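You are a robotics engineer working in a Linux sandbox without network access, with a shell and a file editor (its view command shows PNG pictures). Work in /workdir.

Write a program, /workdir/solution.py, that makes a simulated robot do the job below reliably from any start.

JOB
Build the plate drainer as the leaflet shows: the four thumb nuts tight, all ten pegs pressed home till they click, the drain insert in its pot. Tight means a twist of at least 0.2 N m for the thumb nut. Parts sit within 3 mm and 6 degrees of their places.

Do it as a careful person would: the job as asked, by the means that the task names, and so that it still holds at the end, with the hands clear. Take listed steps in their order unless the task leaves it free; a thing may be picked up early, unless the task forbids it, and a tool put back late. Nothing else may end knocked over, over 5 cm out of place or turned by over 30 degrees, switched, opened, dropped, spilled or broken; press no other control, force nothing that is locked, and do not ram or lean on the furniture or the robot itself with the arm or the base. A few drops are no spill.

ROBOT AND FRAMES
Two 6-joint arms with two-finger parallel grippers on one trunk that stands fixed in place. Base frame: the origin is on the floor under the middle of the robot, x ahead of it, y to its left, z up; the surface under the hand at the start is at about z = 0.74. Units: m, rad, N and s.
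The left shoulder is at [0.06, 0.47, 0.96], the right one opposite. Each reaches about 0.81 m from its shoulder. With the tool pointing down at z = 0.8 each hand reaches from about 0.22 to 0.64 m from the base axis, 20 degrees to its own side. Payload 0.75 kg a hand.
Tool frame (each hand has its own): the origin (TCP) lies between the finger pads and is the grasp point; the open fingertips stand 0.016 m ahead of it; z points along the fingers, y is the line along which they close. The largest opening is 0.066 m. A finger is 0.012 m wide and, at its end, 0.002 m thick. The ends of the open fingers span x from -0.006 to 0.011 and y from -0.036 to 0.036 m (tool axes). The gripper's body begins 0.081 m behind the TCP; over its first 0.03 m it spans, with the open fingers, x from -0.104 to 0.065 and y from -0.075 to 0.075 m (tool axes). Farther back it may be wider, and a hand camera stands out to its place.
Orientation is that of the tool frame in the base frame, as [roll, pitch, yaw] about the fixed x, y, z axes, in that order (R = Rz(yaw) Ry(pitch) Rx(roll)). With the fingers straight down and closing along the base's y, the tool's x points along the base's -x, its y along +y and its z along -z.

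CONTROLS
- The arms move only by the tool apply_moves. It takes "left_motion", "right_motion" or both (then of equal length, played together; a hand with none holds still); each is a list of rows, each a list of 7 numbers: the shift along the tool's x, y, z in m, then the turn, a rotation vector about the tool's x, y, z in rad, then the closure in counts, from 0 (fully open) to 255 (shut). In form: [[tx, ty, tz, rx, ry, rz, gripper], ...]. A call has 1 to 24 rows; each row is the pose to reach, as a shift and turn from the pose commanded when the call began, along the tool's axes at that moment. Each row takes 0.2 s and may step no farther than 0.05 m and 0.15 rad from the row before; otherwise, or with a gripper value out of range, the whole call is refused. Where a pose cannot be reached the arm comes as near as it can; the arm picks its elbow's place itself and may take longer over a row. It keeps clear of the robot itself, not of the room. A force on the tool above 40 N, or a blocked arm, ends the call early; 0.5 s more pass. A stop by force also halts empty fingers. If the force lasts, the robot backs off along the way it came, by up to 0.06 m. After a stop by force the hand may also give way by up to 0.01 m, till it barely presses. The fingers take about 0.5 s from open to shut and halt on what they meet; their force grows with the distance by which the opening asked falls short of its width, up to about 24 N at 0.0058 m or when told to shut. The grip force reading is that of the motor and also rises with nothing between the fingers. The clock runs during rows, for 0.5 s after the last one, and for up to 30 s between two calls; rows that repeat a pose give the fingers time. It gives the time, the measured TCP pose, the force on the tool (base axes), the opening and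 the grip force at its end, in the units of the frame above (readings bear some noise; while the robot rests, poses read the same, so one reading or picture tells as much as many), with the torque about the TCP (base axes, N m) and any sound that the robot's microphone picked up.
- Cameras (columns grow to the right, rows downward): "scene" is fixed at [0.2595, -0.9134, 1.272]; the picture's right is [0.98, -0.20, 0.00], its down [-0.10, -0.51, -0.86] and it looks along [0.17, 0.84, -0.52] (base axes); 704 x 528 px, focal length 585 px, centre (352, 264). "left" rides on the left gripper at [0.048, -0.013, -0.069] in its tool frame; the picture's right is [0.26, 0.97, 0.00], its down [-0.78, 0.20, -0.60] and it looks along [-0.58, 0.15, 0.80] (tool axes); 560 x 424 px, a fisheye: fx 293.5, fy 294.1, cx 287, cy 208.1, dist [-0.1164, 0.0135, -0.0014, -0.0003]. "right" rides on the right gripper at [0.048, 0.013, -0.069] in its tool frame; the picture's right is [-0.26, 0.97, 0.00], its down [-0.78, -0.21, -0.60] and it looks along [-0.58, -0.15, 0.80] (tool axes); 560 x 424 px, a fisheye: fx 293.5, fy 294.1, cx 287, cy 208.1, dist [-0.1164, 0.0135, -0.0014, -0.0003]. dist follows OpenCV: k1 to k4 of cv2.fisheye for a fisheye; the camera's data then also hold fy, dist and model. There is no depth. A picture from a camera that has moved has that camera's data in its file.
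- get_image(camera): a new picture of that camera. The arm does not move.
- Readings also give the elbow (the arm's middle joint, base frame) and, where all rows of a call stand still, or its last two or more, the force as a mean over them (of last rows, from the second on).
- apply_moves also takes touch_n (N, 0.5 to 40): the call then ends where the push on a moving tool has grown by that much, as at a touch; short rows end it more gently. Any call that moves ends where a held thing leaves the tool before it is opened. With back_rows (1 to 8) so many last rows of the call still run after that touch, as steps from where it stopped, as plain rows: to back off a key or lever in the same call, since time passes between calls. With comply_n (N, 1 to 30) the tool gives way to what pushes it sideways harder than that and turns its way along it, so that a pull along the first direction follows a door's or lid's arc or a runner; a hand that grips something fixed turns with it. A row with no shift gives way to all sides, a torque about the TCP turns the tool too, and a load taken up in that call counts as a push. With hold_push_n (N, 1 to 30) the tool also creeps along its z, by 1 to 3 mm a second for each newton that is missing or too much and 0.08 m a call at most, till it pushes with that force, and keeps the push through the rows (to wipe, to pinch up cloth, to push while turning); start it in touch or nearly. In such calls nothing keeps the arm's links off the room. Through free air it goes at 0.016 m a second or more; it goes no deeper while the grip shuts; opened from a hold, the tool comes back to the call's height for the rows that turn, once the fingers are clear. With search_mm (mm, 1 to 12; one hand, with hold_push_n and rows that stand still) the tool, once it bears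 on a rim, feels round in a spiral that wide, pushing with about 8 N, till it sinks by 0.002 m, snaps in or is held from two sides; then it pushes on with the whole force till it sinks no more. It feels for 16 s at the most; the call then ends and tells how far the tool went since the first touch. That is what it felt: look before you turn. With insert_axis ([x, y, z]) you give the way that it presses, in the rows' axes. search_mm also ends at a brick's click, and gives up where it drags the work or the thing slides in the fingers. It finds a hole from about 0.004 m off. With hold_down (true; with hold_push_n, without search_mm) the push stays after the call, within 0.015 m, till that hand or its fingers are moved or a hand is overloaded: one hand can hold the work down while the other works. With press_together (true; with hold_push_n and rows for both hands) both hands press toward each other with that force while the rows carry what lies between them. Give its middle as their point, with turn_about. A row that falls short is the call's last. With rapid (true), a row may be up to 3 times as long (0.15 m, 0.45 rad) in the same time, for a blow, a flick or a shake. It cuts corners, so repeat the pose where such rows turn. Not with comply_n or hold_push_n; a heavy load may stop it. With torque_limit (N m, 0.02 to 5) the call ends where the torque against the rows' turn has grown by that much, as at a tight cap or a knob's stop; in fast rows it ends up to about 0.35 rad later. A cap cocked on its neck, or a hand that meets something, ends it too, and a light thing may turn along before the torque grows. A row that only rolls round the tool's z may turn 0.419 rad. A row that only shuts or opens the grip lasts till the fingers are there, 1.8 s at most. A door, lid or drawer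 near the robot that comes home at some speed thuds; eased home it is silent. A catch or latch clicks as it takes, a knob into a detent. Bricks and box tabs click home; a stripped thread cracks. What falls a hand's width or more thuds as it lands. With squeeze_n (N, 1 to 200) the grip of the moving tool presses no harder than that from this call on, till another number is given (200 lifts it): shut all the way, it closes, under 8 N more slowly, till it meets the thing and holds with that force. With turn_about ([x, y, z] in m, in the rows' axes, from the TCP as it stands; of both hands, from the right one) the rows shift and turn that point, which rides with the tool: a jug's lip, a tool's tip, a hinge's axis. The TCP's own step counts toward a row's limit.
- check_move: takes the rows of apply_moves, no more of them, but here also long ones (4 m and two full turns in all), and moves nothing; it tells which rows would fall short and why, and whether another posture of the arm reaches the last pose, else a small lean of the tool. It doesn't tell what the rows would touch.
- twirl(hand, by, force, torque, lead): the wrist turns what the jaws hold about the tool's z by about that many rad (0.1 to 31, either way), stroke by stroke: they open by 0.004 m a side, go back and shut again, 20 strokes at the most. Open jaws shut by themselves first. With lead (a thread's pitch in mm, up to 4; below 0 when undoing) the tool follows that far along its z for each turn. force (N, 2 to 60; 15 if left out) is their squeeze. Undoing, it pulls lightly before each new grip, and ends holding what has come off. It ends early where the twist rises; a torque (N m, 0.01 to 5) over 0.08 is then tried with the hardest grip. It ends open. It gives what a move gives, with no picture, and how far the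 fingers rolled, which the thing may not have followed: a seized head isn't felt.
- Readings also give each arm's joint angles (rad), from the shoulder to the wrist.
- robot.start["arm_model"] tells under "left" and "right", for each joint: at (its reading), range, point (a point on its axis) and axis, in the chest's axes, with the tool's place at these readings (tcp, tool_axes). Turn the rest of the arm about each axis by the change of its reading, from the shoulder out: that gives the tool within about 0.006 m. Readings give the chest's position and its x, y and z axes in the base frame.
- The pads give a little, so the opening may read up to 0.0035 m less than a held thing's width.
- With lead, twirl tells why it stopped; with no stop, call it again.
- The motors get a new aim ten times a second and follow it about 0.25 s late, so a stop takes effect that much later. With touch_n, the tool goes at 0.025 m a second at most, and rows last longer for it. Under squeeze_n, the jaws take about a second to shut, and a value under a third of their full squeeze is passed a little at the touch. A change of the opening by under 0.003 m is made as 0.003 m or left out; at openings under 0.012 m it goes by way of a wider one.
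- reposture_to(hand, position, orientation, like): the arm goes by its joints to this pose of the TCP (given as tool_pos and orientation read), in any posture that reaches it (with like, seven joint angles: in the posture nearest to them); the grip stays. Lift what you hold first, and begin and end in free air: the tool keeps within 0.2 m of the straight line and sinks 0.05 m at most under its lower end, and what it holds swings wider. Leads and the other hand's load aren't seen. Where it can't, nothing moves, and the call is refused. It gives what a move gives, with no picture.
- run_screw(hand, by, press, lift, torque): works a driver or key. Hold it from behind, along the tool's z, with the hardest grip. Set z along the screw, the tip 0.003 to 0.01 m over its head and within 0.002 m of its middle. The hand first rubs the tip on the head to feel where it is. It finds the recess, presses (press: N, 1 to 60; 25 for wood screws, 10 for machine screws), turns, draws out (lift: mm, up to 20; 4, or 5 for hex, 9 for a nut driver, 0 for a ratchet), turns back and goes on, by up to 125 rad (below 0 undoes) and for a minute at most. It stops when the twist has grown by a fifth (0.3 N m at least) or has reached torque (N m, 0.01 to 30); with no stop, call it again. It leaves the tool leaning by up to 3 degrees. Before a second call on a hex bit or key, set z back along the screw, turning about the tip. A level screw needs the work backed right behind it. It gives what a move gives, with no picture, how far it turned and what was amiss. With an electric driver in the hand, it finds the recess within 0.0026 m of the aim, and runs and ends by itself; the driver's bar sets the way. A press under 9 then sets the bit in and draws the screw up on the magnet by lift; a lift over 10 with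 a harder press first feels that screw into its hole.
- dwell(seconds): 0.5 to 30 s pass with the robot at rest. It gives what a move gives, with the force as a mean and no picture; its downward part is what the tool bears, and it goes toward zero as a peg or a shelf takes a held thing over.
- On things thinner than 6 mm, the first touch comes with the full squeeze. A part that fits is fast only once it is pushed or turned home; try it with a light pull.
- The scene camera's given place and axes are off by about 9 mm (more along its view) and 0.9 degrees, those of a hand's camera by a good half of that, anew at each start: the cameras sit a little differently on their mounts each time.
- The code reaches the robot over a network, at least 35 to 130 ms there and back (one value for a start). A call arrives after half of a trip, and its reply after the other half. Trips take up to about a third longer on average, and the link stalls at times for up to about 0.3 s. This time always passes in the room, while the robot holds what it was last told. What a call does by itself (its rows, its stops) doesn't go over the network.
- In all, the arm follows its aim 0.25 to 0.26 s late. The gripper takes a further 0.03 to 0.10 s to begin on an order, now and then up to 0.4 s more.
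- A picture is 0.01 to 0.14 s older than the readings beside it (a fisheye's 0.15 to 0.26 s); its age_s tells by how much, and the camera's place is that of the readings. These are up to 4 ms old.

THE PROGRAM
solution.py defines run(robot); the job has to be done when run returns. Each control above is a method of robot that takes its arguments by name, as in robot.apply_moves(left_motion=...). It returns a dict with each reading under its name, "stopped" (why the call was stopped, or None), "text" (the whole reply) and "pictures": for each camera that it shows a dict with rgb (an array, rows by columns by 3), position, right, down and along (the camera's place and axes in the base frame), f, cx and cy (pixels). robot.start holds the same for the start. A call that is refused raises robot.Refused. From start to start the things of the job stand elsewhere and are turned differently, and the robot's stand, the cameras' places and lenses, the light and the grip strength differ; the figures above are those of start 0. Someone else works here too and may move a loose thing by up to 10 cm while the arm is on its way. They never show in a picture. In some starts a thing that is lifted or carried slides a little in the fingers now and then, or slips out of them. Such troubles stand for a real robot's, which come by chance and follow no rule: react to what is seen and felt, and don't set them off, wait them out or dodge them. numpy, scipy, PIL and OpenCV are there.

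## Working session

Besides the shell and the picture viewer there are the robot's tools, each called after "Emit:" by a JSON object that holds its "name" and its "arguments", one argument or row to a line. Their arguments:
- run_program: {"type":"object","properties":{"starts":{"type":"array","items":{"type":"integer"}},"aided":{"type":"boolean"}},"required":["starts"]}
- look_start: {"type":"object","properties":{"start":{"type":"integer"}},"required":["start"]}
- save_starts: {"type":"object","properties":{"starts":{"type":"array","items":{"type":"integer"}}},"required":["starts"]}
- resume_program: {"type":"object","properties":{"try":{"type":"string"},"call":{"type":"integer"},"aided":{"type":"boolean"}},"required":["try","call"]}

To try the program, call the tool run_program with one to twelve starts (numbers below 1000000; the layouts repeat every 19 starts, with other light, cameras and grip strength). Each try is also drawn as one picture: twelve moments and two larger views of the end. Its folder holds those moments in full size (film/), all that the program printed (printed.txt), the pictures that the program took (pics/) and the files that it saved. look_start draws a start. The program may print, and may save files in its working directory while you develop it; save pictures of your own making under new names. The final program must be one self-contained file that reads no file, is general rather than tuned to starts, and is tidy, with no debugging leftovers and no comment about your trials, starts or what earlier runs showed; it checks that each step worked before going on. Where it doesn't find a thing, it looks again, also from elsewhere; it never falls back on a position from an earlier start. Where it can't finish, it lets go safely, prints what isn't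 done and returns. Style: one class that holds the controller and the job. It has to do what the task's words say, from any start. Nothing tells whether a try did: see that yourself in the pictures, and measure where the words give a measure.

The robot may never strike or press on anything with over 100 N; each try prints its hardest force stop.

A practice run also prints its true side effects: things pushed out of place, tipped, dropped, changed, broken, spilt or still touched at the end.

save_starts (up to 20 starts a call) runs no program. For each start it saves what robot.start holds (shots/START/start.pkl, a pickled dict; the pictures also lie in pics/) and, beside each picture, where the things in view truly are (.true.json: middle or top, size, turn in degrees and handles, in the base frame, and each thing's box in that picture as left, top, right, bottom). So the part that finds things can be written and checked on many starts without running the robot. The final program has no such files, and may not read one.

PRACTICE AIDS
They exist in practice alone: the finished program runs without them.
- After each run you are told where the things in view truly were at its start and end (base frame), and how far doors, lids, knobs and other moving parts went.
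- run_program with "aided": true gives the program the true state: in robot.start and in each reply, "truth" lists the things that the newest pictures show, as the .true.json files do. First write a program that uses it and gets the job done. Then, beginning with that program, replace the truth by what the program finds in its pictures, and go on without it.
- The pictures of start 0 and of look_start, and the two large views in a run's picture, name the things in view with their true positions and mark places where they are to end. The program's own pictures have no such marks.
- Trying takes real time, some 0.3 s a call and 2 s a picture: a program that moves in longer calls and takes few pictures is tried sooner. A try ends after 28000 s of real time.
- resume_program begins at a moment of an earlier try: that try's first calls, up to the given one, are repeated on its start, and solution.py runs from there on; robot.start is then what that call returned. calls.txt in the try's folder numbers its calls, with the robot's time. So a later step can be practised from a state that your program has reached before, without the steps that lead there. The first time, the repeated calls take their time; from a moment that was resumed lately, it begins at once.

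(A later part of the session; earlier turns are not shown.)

View /workdir/v/s.png

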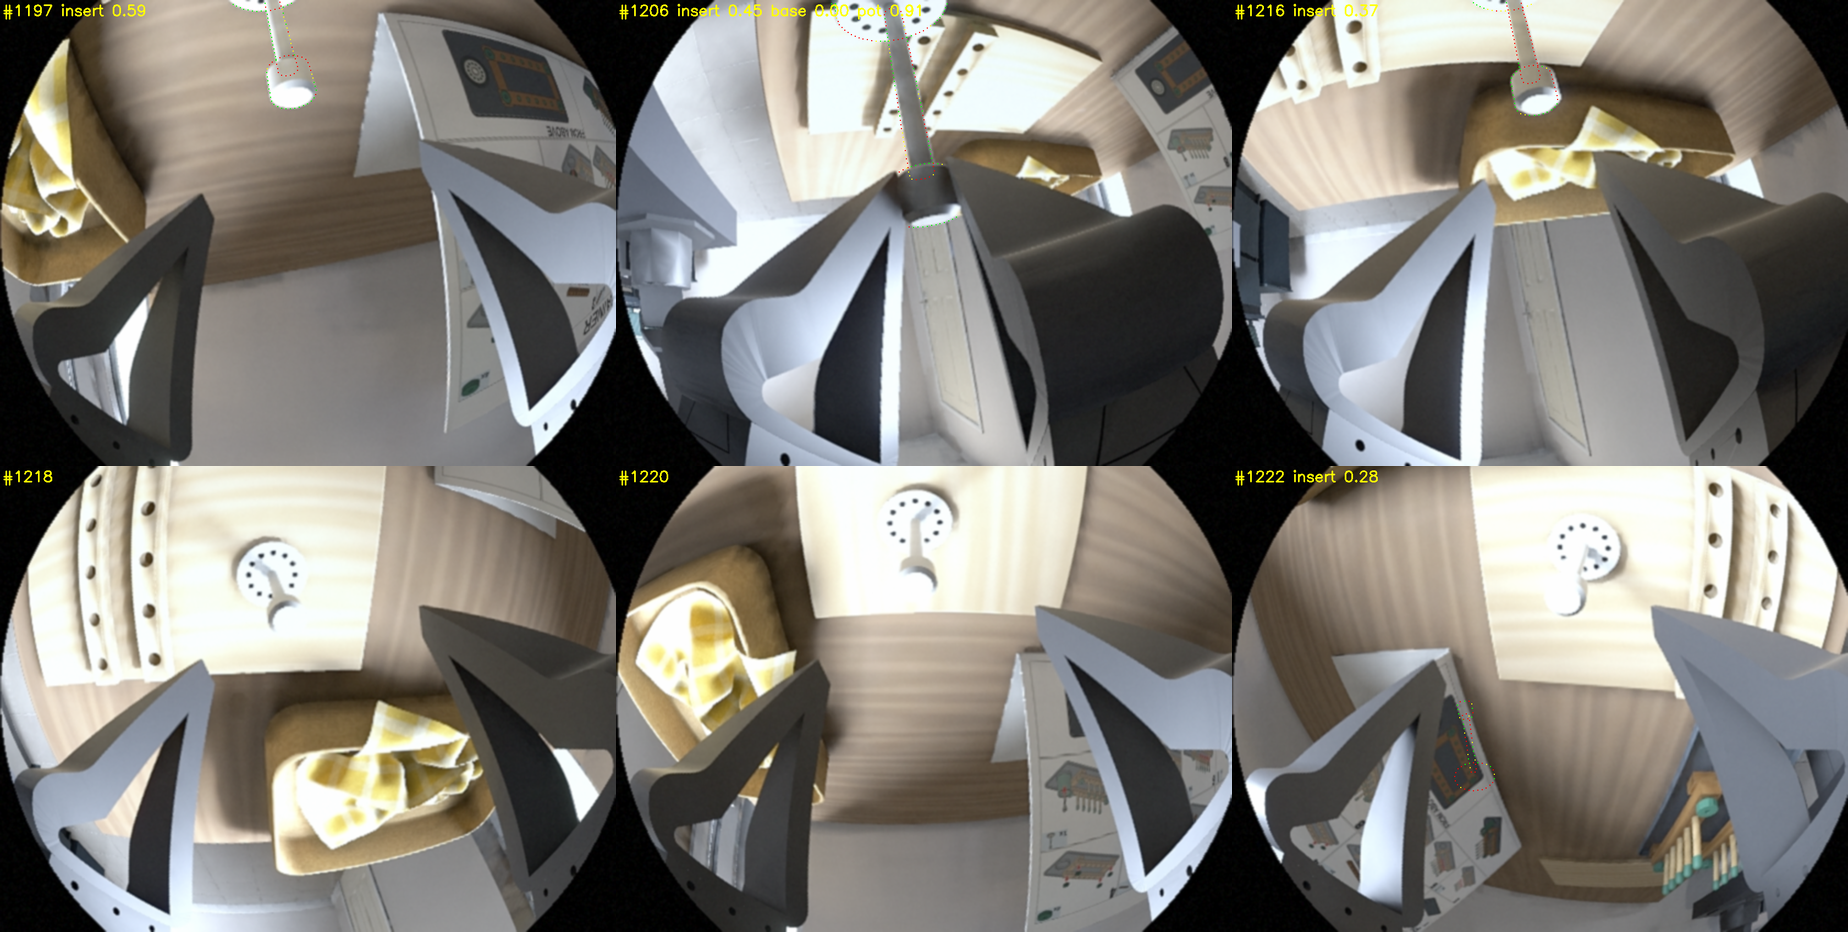

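```bash
cd /workdir && wc -l src/*.py && ls runs | tail -12 && cat src/a_geo.py src/b_shape.py
```

```text
   148 src/a_geo.py
   114 src/b_shape.py
   227 src/c_vision.py
   188 src/d_find.py
   264 src/e_plan.py
   702 src/f_job.py
   389 src/g_fit.py
  2032 total
044_start43
044_start46
044_start49
045_start39
046_start52
046_start54
046_start55
046_start59
047_start44
047_start45
047_start48
047_start51
"""Builds the plate drainer: bearers, rails, thumb nuts, pegs, pot and insert.

Every part has a small model of convex pieces whose outlines are fitted to the
hand cameras' pictures. The drainer's base doubles as the target on which both
arms are calibrated.
"""
from contextlib import suppress
from itertools import product
from types import SimpleNamespace as Record

import cv2
import numpy as np
from scipy.ndimage import maximum_filter1d
from scipy.optimize import least_squares
from scipy.spatial import ConvexHull
from scipy.spatial.transform import Rotation
from scipy.stats import siegelslopes

TABLE = 0.74
UP = np.array([0.0, 0.0, 1.0])
DOWN = np.diag([-1.0, 1.0, -1.0])
AROUND = np.array([(0, 0), (-1, 0), (1, 0), (0, 1), (0, -1)])


# ---------------------------------------------------------------- geometry

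def rot(vector):
    return cv2.Rodrigues(np.asarray(vector, float))[0]


def rotvec(matrix):
    return Rotation.from_matrix(matrix[:3, :3]).as_rotvec()


def frame(position=(0, 0, 0), axes=None):
    pose = np.eye(4)
    pose[:3, 3] = position
    if axes is not None:
        pose[:3, :3] = axes
    return pose


def shift(x=0.0, y=0.0, z=0.0):
    return frame((x, y, z))


def spin(x=0.0, y=0.0, z=0.0):
    return frame(axes=rot((x, y, z)))


def twist(six):
    return frame(six[:3], rot(six[3:6]))


def inverse(pose):
    return frame(-pose[:3, :3].T @ pose[:3, 3], pose[:3, :3].T)


def carry(pose, points):
    return np.asarray(points) @ pose[:3, :3].T + pose[:3, 3]


def nudged(pose, six):
    """The pose shifted, and turned about its own origin, along the outer axes."""
    return frame(pose[:3, 3] + six[:3], rot(six[3:6]) @ pose[:3, :3])


def gap(start, end):
    """The nudge that takes one pose to another."""
    return np.r_[end[:3, 3] - start[:3, 3], rotvec(end[:3, :3] @ start[:3, :3].T)]


def size(vectors):
    return np.sqrt(np.sum(np.square(vectors), axis=-1))


def unit(vectors):
    return vectors / (size(vectors)[..., None] + 1e-12)


def heading(vector):
    return np.arctan2(vector[1], vector[0])


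def wrap(angle, period=2 * np.pi):
    return (angle + period / 2) % period - period / 2


def lean(pose):
    """The angle between a pose's z axis and the vertical, whichever way up."""
    return np.arccos(min(1.0, abs(pose[2, 2])))


def pointing(yaw, tilt=0.0, toward=None):
    """Tool axes: fingers down, camera facing along yaw, tips swung out toward a heading."""
    toward = yaw if toward is None else toward
    return rot(np.array([np.sin(toward), -np.cos(toward), 0]) * tilt) @ rot(UP * yaw) @ DOWN


def squared(rows):
    """The rotation nearest to three given axes."""
    left, _, right = np.linalg.svd(np.array(rows, float).T)
    return left @ right


# ---------------------------------------------------------------- kinematics

UPPER_ARM, FOREARM, HAND = 0.3059, 0.3, 0.2
CROOK = np.arctan2(0.0595, 0.3)


def turns(axis, angles):
    return Rotation.from_rotvec(np.outer(angles, np.eye(3)[axis])).as_matrix()


def forward(joints):
    """Tool poses about the shoulder, one for each row of joint angles."""
    waist, shoulder, elbow, forearm, wrist, roll = np.atleast_2d(joints).T
    upper = turns(2, waist) @ turns(1, shoulder + CROOK)
    lower = turns(2, waist) @ turns(1, shoulder + elbow)
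    poses = np.tile(np.eye(4), (len(waist), 1, 1))
    poses[:, :3, :3] = lower @ turns(2, forearm) @ turns(1, wrist) @ turns(2, roll)
    poses[:, :3, 3] = UPPER_ARM * upper[..., 2] + FOREARM * lower[..., 2] + HAND * poses[:, :3, 2]
    return poses


def leverage(joints, riding):
    """How each joint, column by column, nudges a pose that rides with the tool."""
    poses = forward(joints + np.eye(7, 6, -1) * 1e-5) @ riding
    turned = poses[1:, :3, :3] @ poses[0, :3, :3].T
    return np.r_[(poses[1:, :3, 3] - poses[0, :3, 3]).T, turned[:, [2, 0, 1], [1, 2, 0]].T] / 1e-5


def backward(poses):
    """Joint angles for tool poses about the shoulder, and how far out each puts the wrist."""
    poses = np.reshape(poses, (-1, 4, 4))
    centre = poses[:, :3, 3] - HAND * poses[:, :3, 2]
    stretch = size(centre)
    bend = np.arccos(np.clip((stretch ** 2 - UPPER_ARM ** 2 - FOREARM ** 2)
                             / (2 * UPPER_ARM * FOREARM), -1, 1))
    upper = (np.arctan2(size(centre[:, :2]), centre[:, 2])
             - np.arctan2(FOREARM * np.sin(bend), UPPER_ARM + FOREARM * np.cos(bend)))
    waist = np.arctan2(centre[:, 1], centre[:, 0])
    rest = (turns(2, waist) @ turns(1, upper + bend)).transpose(0, 2, 1) @ poses[:, :3, :3]
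    return np.c_[waist, upper - CROOK, bend + CROOK, np.arctan2(rest[:, 1, 2], rest[:, 0, 2]),
                 np.arccos(np.clip(rest[:, 2, 2], -1, 1)),
                 np.arctan2(rest[:, 2, 1], -rest[:, 2, 0])], stretch


# ---------------------------------------------------------------- shapes

STUDS = [(u, v) for u in (-0.142, 0.066) for v in (0.045, -0.045)]
STUD_HOLES = {"bearer": 0.045, "rail": 0.104}
THREAD = 0.0009
RING = 0.1265
PEG_HOLES = [0.032 * k for k in range(-2, 3)]


def circle(radius, z, x=0.0, y=0.0, count=20):
    angles = np.arange(count) * 2 * np.pi / count
    radius /= np.sqrt(np.cos(np.pi / count))
    return np.c_[x + radius * np.cos(angles), y + radius * np.sin(angles), np.full(count, z)]


def drum(radius, low, high, x=0.0, y=0.0):
    return np.r_[circle(radius, low, x, y), circle(radius, high, x, y)]


def block(length, width, height, centre=(0, 0, 0)):
    return np.array([[x, y, z] for x in (-length, length) for y in (-width, width)
                     for z in (-height, height)]) / 2 + centre


def piece(points, look=None, weight=1.0, facing=0, solid=True):
    """A convex piece. One with a facing is a flat mark, seen only from that side along z."""
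    return Record(points=np.array(points, float), look=look, weight=weight, facing=facing,
                  solid=solid and not facing)


def base_shape():
    """The origin is on the table under the middle; x runs toward the pot's ring."""
    tray = [circle(0.0122, z, x * 0.1553, y * 0.0726, 16)
            for x in (-1, 1) for y in (-1, 1) for z in (0.005, 0.0152)]
    return ([piece(np.vstack(tray), "grey", solid=False),
             piece(circle(0.0322, 0.0168, RING, count=32), "bright", 0.3, 1),
             piece(circle(0.0285, 0.0168, RING, count=32), "hole", 0.3, 1),
             piece(block(0.328, 0.163, 0.006, (0, 0, 0.003))), piece(drum(0.032, 0, 0.0168, RING))]
            + [piece(drum(0.0027, 0.036, 0.0475, u, v), "bright") for u, v in STUDS]
            + [piece(block(0.33, 0.004, 0.015, (0, side * 0.083, 0.0075))) for side in (-1, 1)]
            + [piece(block(0.004, 0.16, 0.015, (side * 0.1655, 0, 0.0075))) for side in (-1, 1)])


def bar_shape(length, width, height, stud_holes, peg_holes=()):
    return ([piece(block(length, width, height), "wood", 0.5)]
            + [piece(circle(0.0032, side * height / 2, x), "hole", facing=side)
               for x in (-stud_holes, stud_holes) for side in (1, -1)]
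            + [piece(circle(0.005, height / 2, x), "hole", facing=1) for x in peg_holes])


def peg_shape():
    dome = [circle(0.0058 * np.cos(a), 0.0365 + 0.006 * np.sin(a), count=12) for a in (0, 0.5, 1, 1.4)]
    return [piece(np.vstack([circle(0.0058, 0.026)] + dome), "green"),
            piece(drum(0.005, -0.0425, 0.026), "any", 0.3)]


def finger_shape(opening):
    """Both fingers in the tool's frame: blade, knuckle and root."""
    blade = np.array([[9.0, 0.65, 16.5], [-0.7, 0.05, 15.1], [19.9, 25.5, -38.5],
                      [-23.9, 6.45, -49.6], [17.2, 7.0, -38.5]])
    knuckle = drum(10.0, 5.5, 26.5, 18.2, -50.5)[:, [0, 2, 1]]
    root = np.array([[x, y, z] for y in (5.5, 27.0)
                     for x, z in ((25.0, -52.0), (-23.0, -46.0), (-33.0, -66.0), (21.0, -66.0))])
    return [piece((points / 1000 + [0, opening / 2, 0]) * [1, side, 1], look)
            for side in (-1, 1) for points, look in ((blade, "grey"), (knuckle, None), (root, None))]


def skin(parts, spacing):
    """Points all over the surface of the solid pieces."""
    cloud = []
    for part in (part for part in parts if part.solid):
        low, high = part.points.min(0), part.points.max(0)
        counts = np.ceil((high - low) / spacing).astype(int) + 1
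        grid = np.stack(np.meshgrid(*map(np.linspace, low, high, counts)), -1).reshape(-1, 3)
        faces = ConvexHull(part.points).equations
        depth = (grid @ faces[:, :3].T + faces[:, 3]).max(1)
        cloud += [grid[(depth < 1e-6) & (depth > -0.9 * spacing)], part.points]
    return np.vstack(cloud)


SHAPES = {
    "base": base_shape(),
    "board": [piece(block(0.31, 0.2, 0.01), "any")],
    "bearer": bar_shape(0.128, 0.026, 0.016, STUD_HOLES["bearer"]),
    "rail": bar_shape(0.240, 0.028, 0.018, STUD_HOLES["rail"], PEG_HOLES),
    "nut": [piece(drum(0.013, -0.003, 0.007), "green"), piece(drum(0.0075, -0.007, -0.003), "green", 0.3),
            piece(circle(0.0031, 0.007), "hole", facing=1), piece(circle(0.0031, -0.007), "hole", 0.3, -1)],
    "peg": peg_shape(),
    "pot": [piece(np.r_[circle(0.0275, -0.04), circle(0.028, 0.04)], "green"),
            piece(circle(0.0249, 0.04), "hole", facing=1)],
    "insert": [piece(drum(0.0244, -0.05, -0.047), "white"), piece(drum(0.0035, -0.04, 0.036), "white", 0.5),
               piece(drum(0.0076, 0.036, 0.049), "white")],
}
SKINS = {kind: skin(parts, 0.002) for kind, parts in SHAPES.items()}
ROUND = ("nut", "peg", "pot", "insert")
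FOOT = piece(circle(0.005, -0.0425), "pale", 2.0, solid=False)


def underside(kind, pose):
    """The height of a part's lowest point."""
    return min(carry(pose, part.points)[:, 2].min() for part in SHAPES[kind])


def sole(kind):
    """From a part's origin down to the middle of its underside."""
    return shift(z=underside(kind, np.eye(4)))


def resting(kind, position, axes, level):
    """The pose, so turned and over that place, in which a part just touches a level."""
    pose = frame((position[0], position[1], 0), axes)
    return shift(z=level - underside(kind, pose)) @ pose
```

```bash
cd /workdir && cat src/c_vision.py
```

```text
# ---------------------------------------------------------------- pictures

# Per look: the colour mix whose step locates an edge, and log-colour mixes
# in one of which the inside has to exceed the outside by about one.
LOOKS = {
    "grey": ((-1, 0, 1), [(-6.7, 0, 6.7)]),
    "green": ((-1, 1, 0), [(-8.3, 8.3, 0)]),
    "hole": ((-1, 0, 0), [(-5, 0, 0)]),
    "bright": ((0.3, 0.3, 0.4), [(0, 0, 5)]),
    "wood": (None, [(10, 0, -10), (2.5, 0, 0)]),
    "pale": (None, [(-5, 0, 10)]),
    "white": (None, [(-10, 0, 10), (0, 0, 3)]),
    "any": (None, []),
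}


def pixels(lens, points):
    """Where points in a fisheye camera's frame fall in its picture."""
    off_axis = np.hypot(points[..., 0], points[..., 1]) + 1e-12
    angle = np.minimum(np.arctan2(off_axis, points[..., 2]), 1.5)
    square = angle * angle
    k = lens["dist"]
    scale = angle * (1 + square * (k[0] + square * (k[1] + square * (k[2] + square * k[3]))))
    scale /= off_axis
    return np.stack([lens["cx"] + lens["f"] * scale * points[..., 0],
                     lens["cy"] + lens["fy"] * scale * points[..., 1]], -1)


def sample(image, places, border=0):
    return cv2.remap(image, places.astype(np.float32), None, cv2.INTER_LINEAR,
                     borderMode=cv2.BORDER_CONSTANT, borderValue=border)


def outline(part, seen_from, spacing):
    """Points along a piece's silhouette in the camera's frame, with outward normals."""
    corners = carry(seen_from, part.points)
    ranges = size(corners)
    sights = corners / ranges[:, None]
    middle = unit(sights.mean(0))
    across = unit(np.array([middle[2], 0, -middle[0]]))
    plane = sights @ np.c_[across, np.cross(middle, across)]
    plane /= np.maximum(sights @ middle, 0.05)[:, None]
    first = cv2.convexHull(plane.astype(np.float32), returnPoints=False)[:, 0]
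    second = np.roll(first, -1)
    lengths = size(sights[second] - sights[first]) + 1e-9
    ends = np.cumsum(lengths)
    count = int(np.clip(ends[-1] / spacing, 12, 240))
    along = (np.arange(count) + 0.5) * ends[-1] / count
    side = np.searchsorted(ends, along)
    rest = (ends[side] - along) / lengths[side]
    first, second = first[side], second[side]
    near, far = rest / ranges[first], (1 - rest) / ranges[second]
    points = (near[:, None] * corners[first] + far[:, None] * corners[second])
    normals = unit(np.cross(sights[first], sights[second]))
    return points / (near + far)[:, None], -normals * np.sign(normals @ middle)[:, None]


def paint(image, lens, seen_from, part, value, margin=2):
    """Fills a piece's silhouette."""
    if carry(seen_from, part.points)[:, 2].max() > 0:
        points, normals = outline(part, seen_from, 0.02)
        border = pixels(lens, unit(points) + normals * margin / lens["f"])
        cv2.fillPoly(image, [np.round(border).astype(np.int32)], float(value))


def cover_up(view, things, lift=0.0):
    """Marks where things lie in a view, each piece by the height of its top; round things so much higher."""
    view.cover = view.hand.copy()
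    layers = [(carry(thing.pose, part.points)[:, 2].max() + lift * (thing.kind in ROUND),
               inverse(view.camera) @ thing.pose, part)
              for thing in things for part in SHAPES[thing.kind] if part.solid]
    for top, seen_from, part in sorted(layers, key=lambda layer: layer[0]):
        paint(view.cover, view.lens, seen_from, part, top)
    np.maximum(view.cover, view.hand, out=view.cover)


def edge_profiles(view, parts, pose, reach):
    """How much like its edge the picture looks across each visible point of the outline."""
    seen_from = inverse(view.camera) @ pose
    focal = view.lens["f"]
    steps = np.arange(-reach - 3, reach + 4) / focal
    found = []
    for index, part in enumerate(parts):
        if not part.look:
            continue
        if part.facing:
            centre = carry(seen_from, part.points.mean(0))
            if -part.facing * unit(centre) @ seen_from[:3, 2] < 0.25:
                continue
        points, normals = outline(part, seen_from, 4 / focal)
        world = carry(view.camera, points)
        sights = unit(points)
        places = pixels(view.lens, sights[:, None] + steps[:, None] * normals[:, None])
        cover = sample(view.cover, places, 9.0)
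        shown = cover[:, reach + 3] < world[:, 2] + 0.004
        if not shown.any():
            continue
        colour = sample(view.rgb, places[shown])
        sums = np.cumsum(np.pad(colour, ((0, 0), (1, 0), (0, 0))), 1)
        inside, outside = (sums[:, 3:-4] - sums[:, :-7]) / 3, (sums[:, 7:] - sums[:, 4:-3]) / 3
        drop = colour[:, 2:-4] - colour[:, 4:-2]
        locate, tests = LOOKS[part.look]
        strength = size(drop) / 1.7 if locate is None else np.maximum(drop @ locate, 0)
        strength /= (inside + outside).mean(-1) / 2 + 15
        if tests:
            strength *= np.clip(np.inner(np.log((inside + 6) / (outside + 6)), tests).max(-1), 0, 1)
        strength *= cover[shown][:, 3:-3] < 5
        turned = normals[shown] @ view.camera[:3, :3].T * (focal / size(points[shown]))[:, None]
        slopes = np.c_[turned, np.cross(world[shown] - pose[:3, 3], turned)]
        found.append((strength, slopes, np.full(len(slopes), part.weight),
                      np.full(len(slopes), index), places[shown][:, 3:-3]))
    return found


def best_edges(strength, expected, spread):
    """Per profile, the strongest edge near the expected offset: its offset and its certainty."""
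    reach = strength.shape[1] // 2
    offsets = np.arange(-reach + 1, reach)
    before, here, after = strength[:, :-2], strength[:, 1:-1], strength[:, 2:]
    peaks = here * ((here >= before) & (here > after))
    best = np.argmax(peaks * np.exp(-0.5 * ((offsets - expected[:, None]) / spread) ** 2), 1)
    rows = np.arange(len(best))
    before, here, after = before[rows, best], here[rows, best], after[rows, best]
    fine = np.clip(0.5 * (after - before) / np.maximum(2 * here - before - after, 1e-6), -0.5, 0.5)
    peak = peaks[rows, best]
    return offsets[best] + fine, peak ** 2 / (peak ** 2 + 0.05 ** 2)


def lever(arm):
    """Restates a nudge about one point as a nudge about another that lies so far from it."""
    return np.block([[np.eye(3), np.cross(np.eye(3), arm).T], [np.zeros((3, 3)), np.eye(3)]])


def fit(parts, pose, views, doubt, reaches=(10, 6, 4), about=None):
    """Fits a shape's pose to the edges in some views, from a guess with the given doubt."""
    spread = lever(np.zeros(3) if about is None else about - pose[:3, 3]) / np.array(doubt)[:, None]
    guess, prior = pose, spread.T @ spread
    result = Record(pose=pose, score=0.0, count=0, info=prior, scores=np.zeros(len(parts)))
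    for stage, reach in enumerate(reaches):
        found = [row for view in views for row in edge_profiles(view, parts, pose, reach)]
        if not found:
            return result
        strength, slopes, weight, index, places = (np.concatenate(column) for column in zip(*found))
        step, earlier = np.zeros(6), gap(guess, pose)
        last = stage == len(reaches) - 1
        for spread in np.geomspace(reach * 0.7, 1.5 if last else reach * 0.3, 5):
            offset, certainty = best_edges(strength, slopes @ step, spread)
            for _ in range(2):
                miss = offset - slopes @ step
                trust = weight * certainty / (1 + (2 * miss / spread) ** 2) ** 2 / spread ** 2
                info = slopes.T * trust @ slopes
                step = np.linalg.solve(info + prior, slopes.T @ (trust * offset) - prior @ earlier)
        pose = nudged(pose, step)
    miss = offset - slopes @ step
    match = certainty * np.exp(-0.5 * (miss / 1.2) ** 2)
    counts = np.bincount(index, minlength=len(parts))
    return Record(pose=pose, score=match @ weight / weight.sum(), count=len(match), info=info + prior,
                  scores=np.bincount(index, match, len(parts)) / np.maximum(counts, 1))


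def best_fit(parts, guesses, views, doubt, reaches=(10, 6, 4), about=None, enough=1.0):
    """The best of the fits from several guesses, or the first that is good enough."""
    best = Record(score=-1.0, count=0)
    for guess in guesses:
        best = max(best, fit(parts, guess, views, doubt, reaches, about), key=lambda result: result.score)
        if best.score > enough:
            break
    return best


def flatten(view, image, height, xs, ys):
    """A picture as seen from straight above, on a level plane; rows run along x."""
    grid = np.stack(np.broadcast_arrays(xs[:, None], ys[None, :], height), -1)
    places = pixels(view.lens, carry(inverse(view.camera), grid))
    return sample(image, places), sample(view.cover, places, 9.0) < height


def tint(view, mix):
    return (np.log(view.rgb + 6) @ np.float32(mix)).astype(np.float32)


def box_kernel(length, width, yaw, cell, span):
    reach = np.arange(-span, span + 1) * cell
    along = reach[:, None] * np.cos(yaw) + reach * np.sin(yaw)
    across = reach * np.cos(yaw) - reach[:, None] * np.sin(yaw)
    kernel = (np.clip((length / 2 - np.abs(along)) / cell + 0.5, 0, 1)
              * np.clip((width / 2 - np.abs(across)) / cell + 0.5, 0, 1))
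    return kernel.astype(np.float32)


def under(image, kernel):
    return cv2.filter2D(image.astype(np.float32), -1, kernel, borderType=cv2.BORDER_CONSTANT)


def spot_base(view, around, span, swing):
    """The likeliest level pose, if any, of the grey base on the wooden top near a guess."""
    cell = 0.004
    steps = np.arange(-0.2 - span, 0.2 + span, cell)
    xs, ys = around[0, 3] + steps, around[1, 3] + steps
    warmth, shown = flatten(view, tint(view, (1, 0, -1)), TABLE + 0.008, xs, ys)
    if shown.sum() < 500:
        return []
    dazzled = flatten(view, view.rgb[..., 0], TABLE + 0.008, xs, ys)[0] > 240
    grey = np.clip(np.percentile(warmth[shown], 75) - warmth - 0.15, 0, 0.3) * (shown & ~dazzled)
    near = (np.abs(steps) < span)[:, None] & (np.abs(steps) < span)
    best, place = 0.08, []
    for yaw in heading(around[:, 0]) + np.arange(-swing, swing + 0.01, 0.04):
        inner, edge, outer = (box_kernel(0.335 + more, 0.170 + more, yaw, cell, 52)
                              for more in (-0.05, 0, 0.035))
        means = [under(grey, band) / (under(shown, band) + 0.15 * band.sum())
                 for band in (edge - 0.8 * inner, outer - edge)]
        score = (means[0] - means[1]) * near
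        i, j = np.unravel_index(score.argmax(), score.shape)
        if score[i, j] > best:
            best, place = score[i, j], [frame((xs[i], ys[j], TABLE), rot(UP * yaw))]
    return place


def find_fingers(views, mount):
    """Where the open fingers are seen, against where the camera's given mount would put them."""
    stack = np.array([view.rgb for view in views])
    warmth = np.square(np.maximum(stack[..., :1] - stack[..., 2:], 1))
    steady = [Record(lens=views[0].lens, rgb=(stack * warmth).sum(0) / warmth.sum(0), camera=mount,
                     cover=np.maximum(views[0].blank, -0.034))]
    guesses = [shift(*place) for place in product((-0.007, 0, 0.007), (-0.004, 0.004), (-0.007, 0, 0.007))]
    return best_fit(finger_shape(0.066), guesses, steady, [0.008] * 3 + [0.006] * 3, (16, 8, 4)).pose
```

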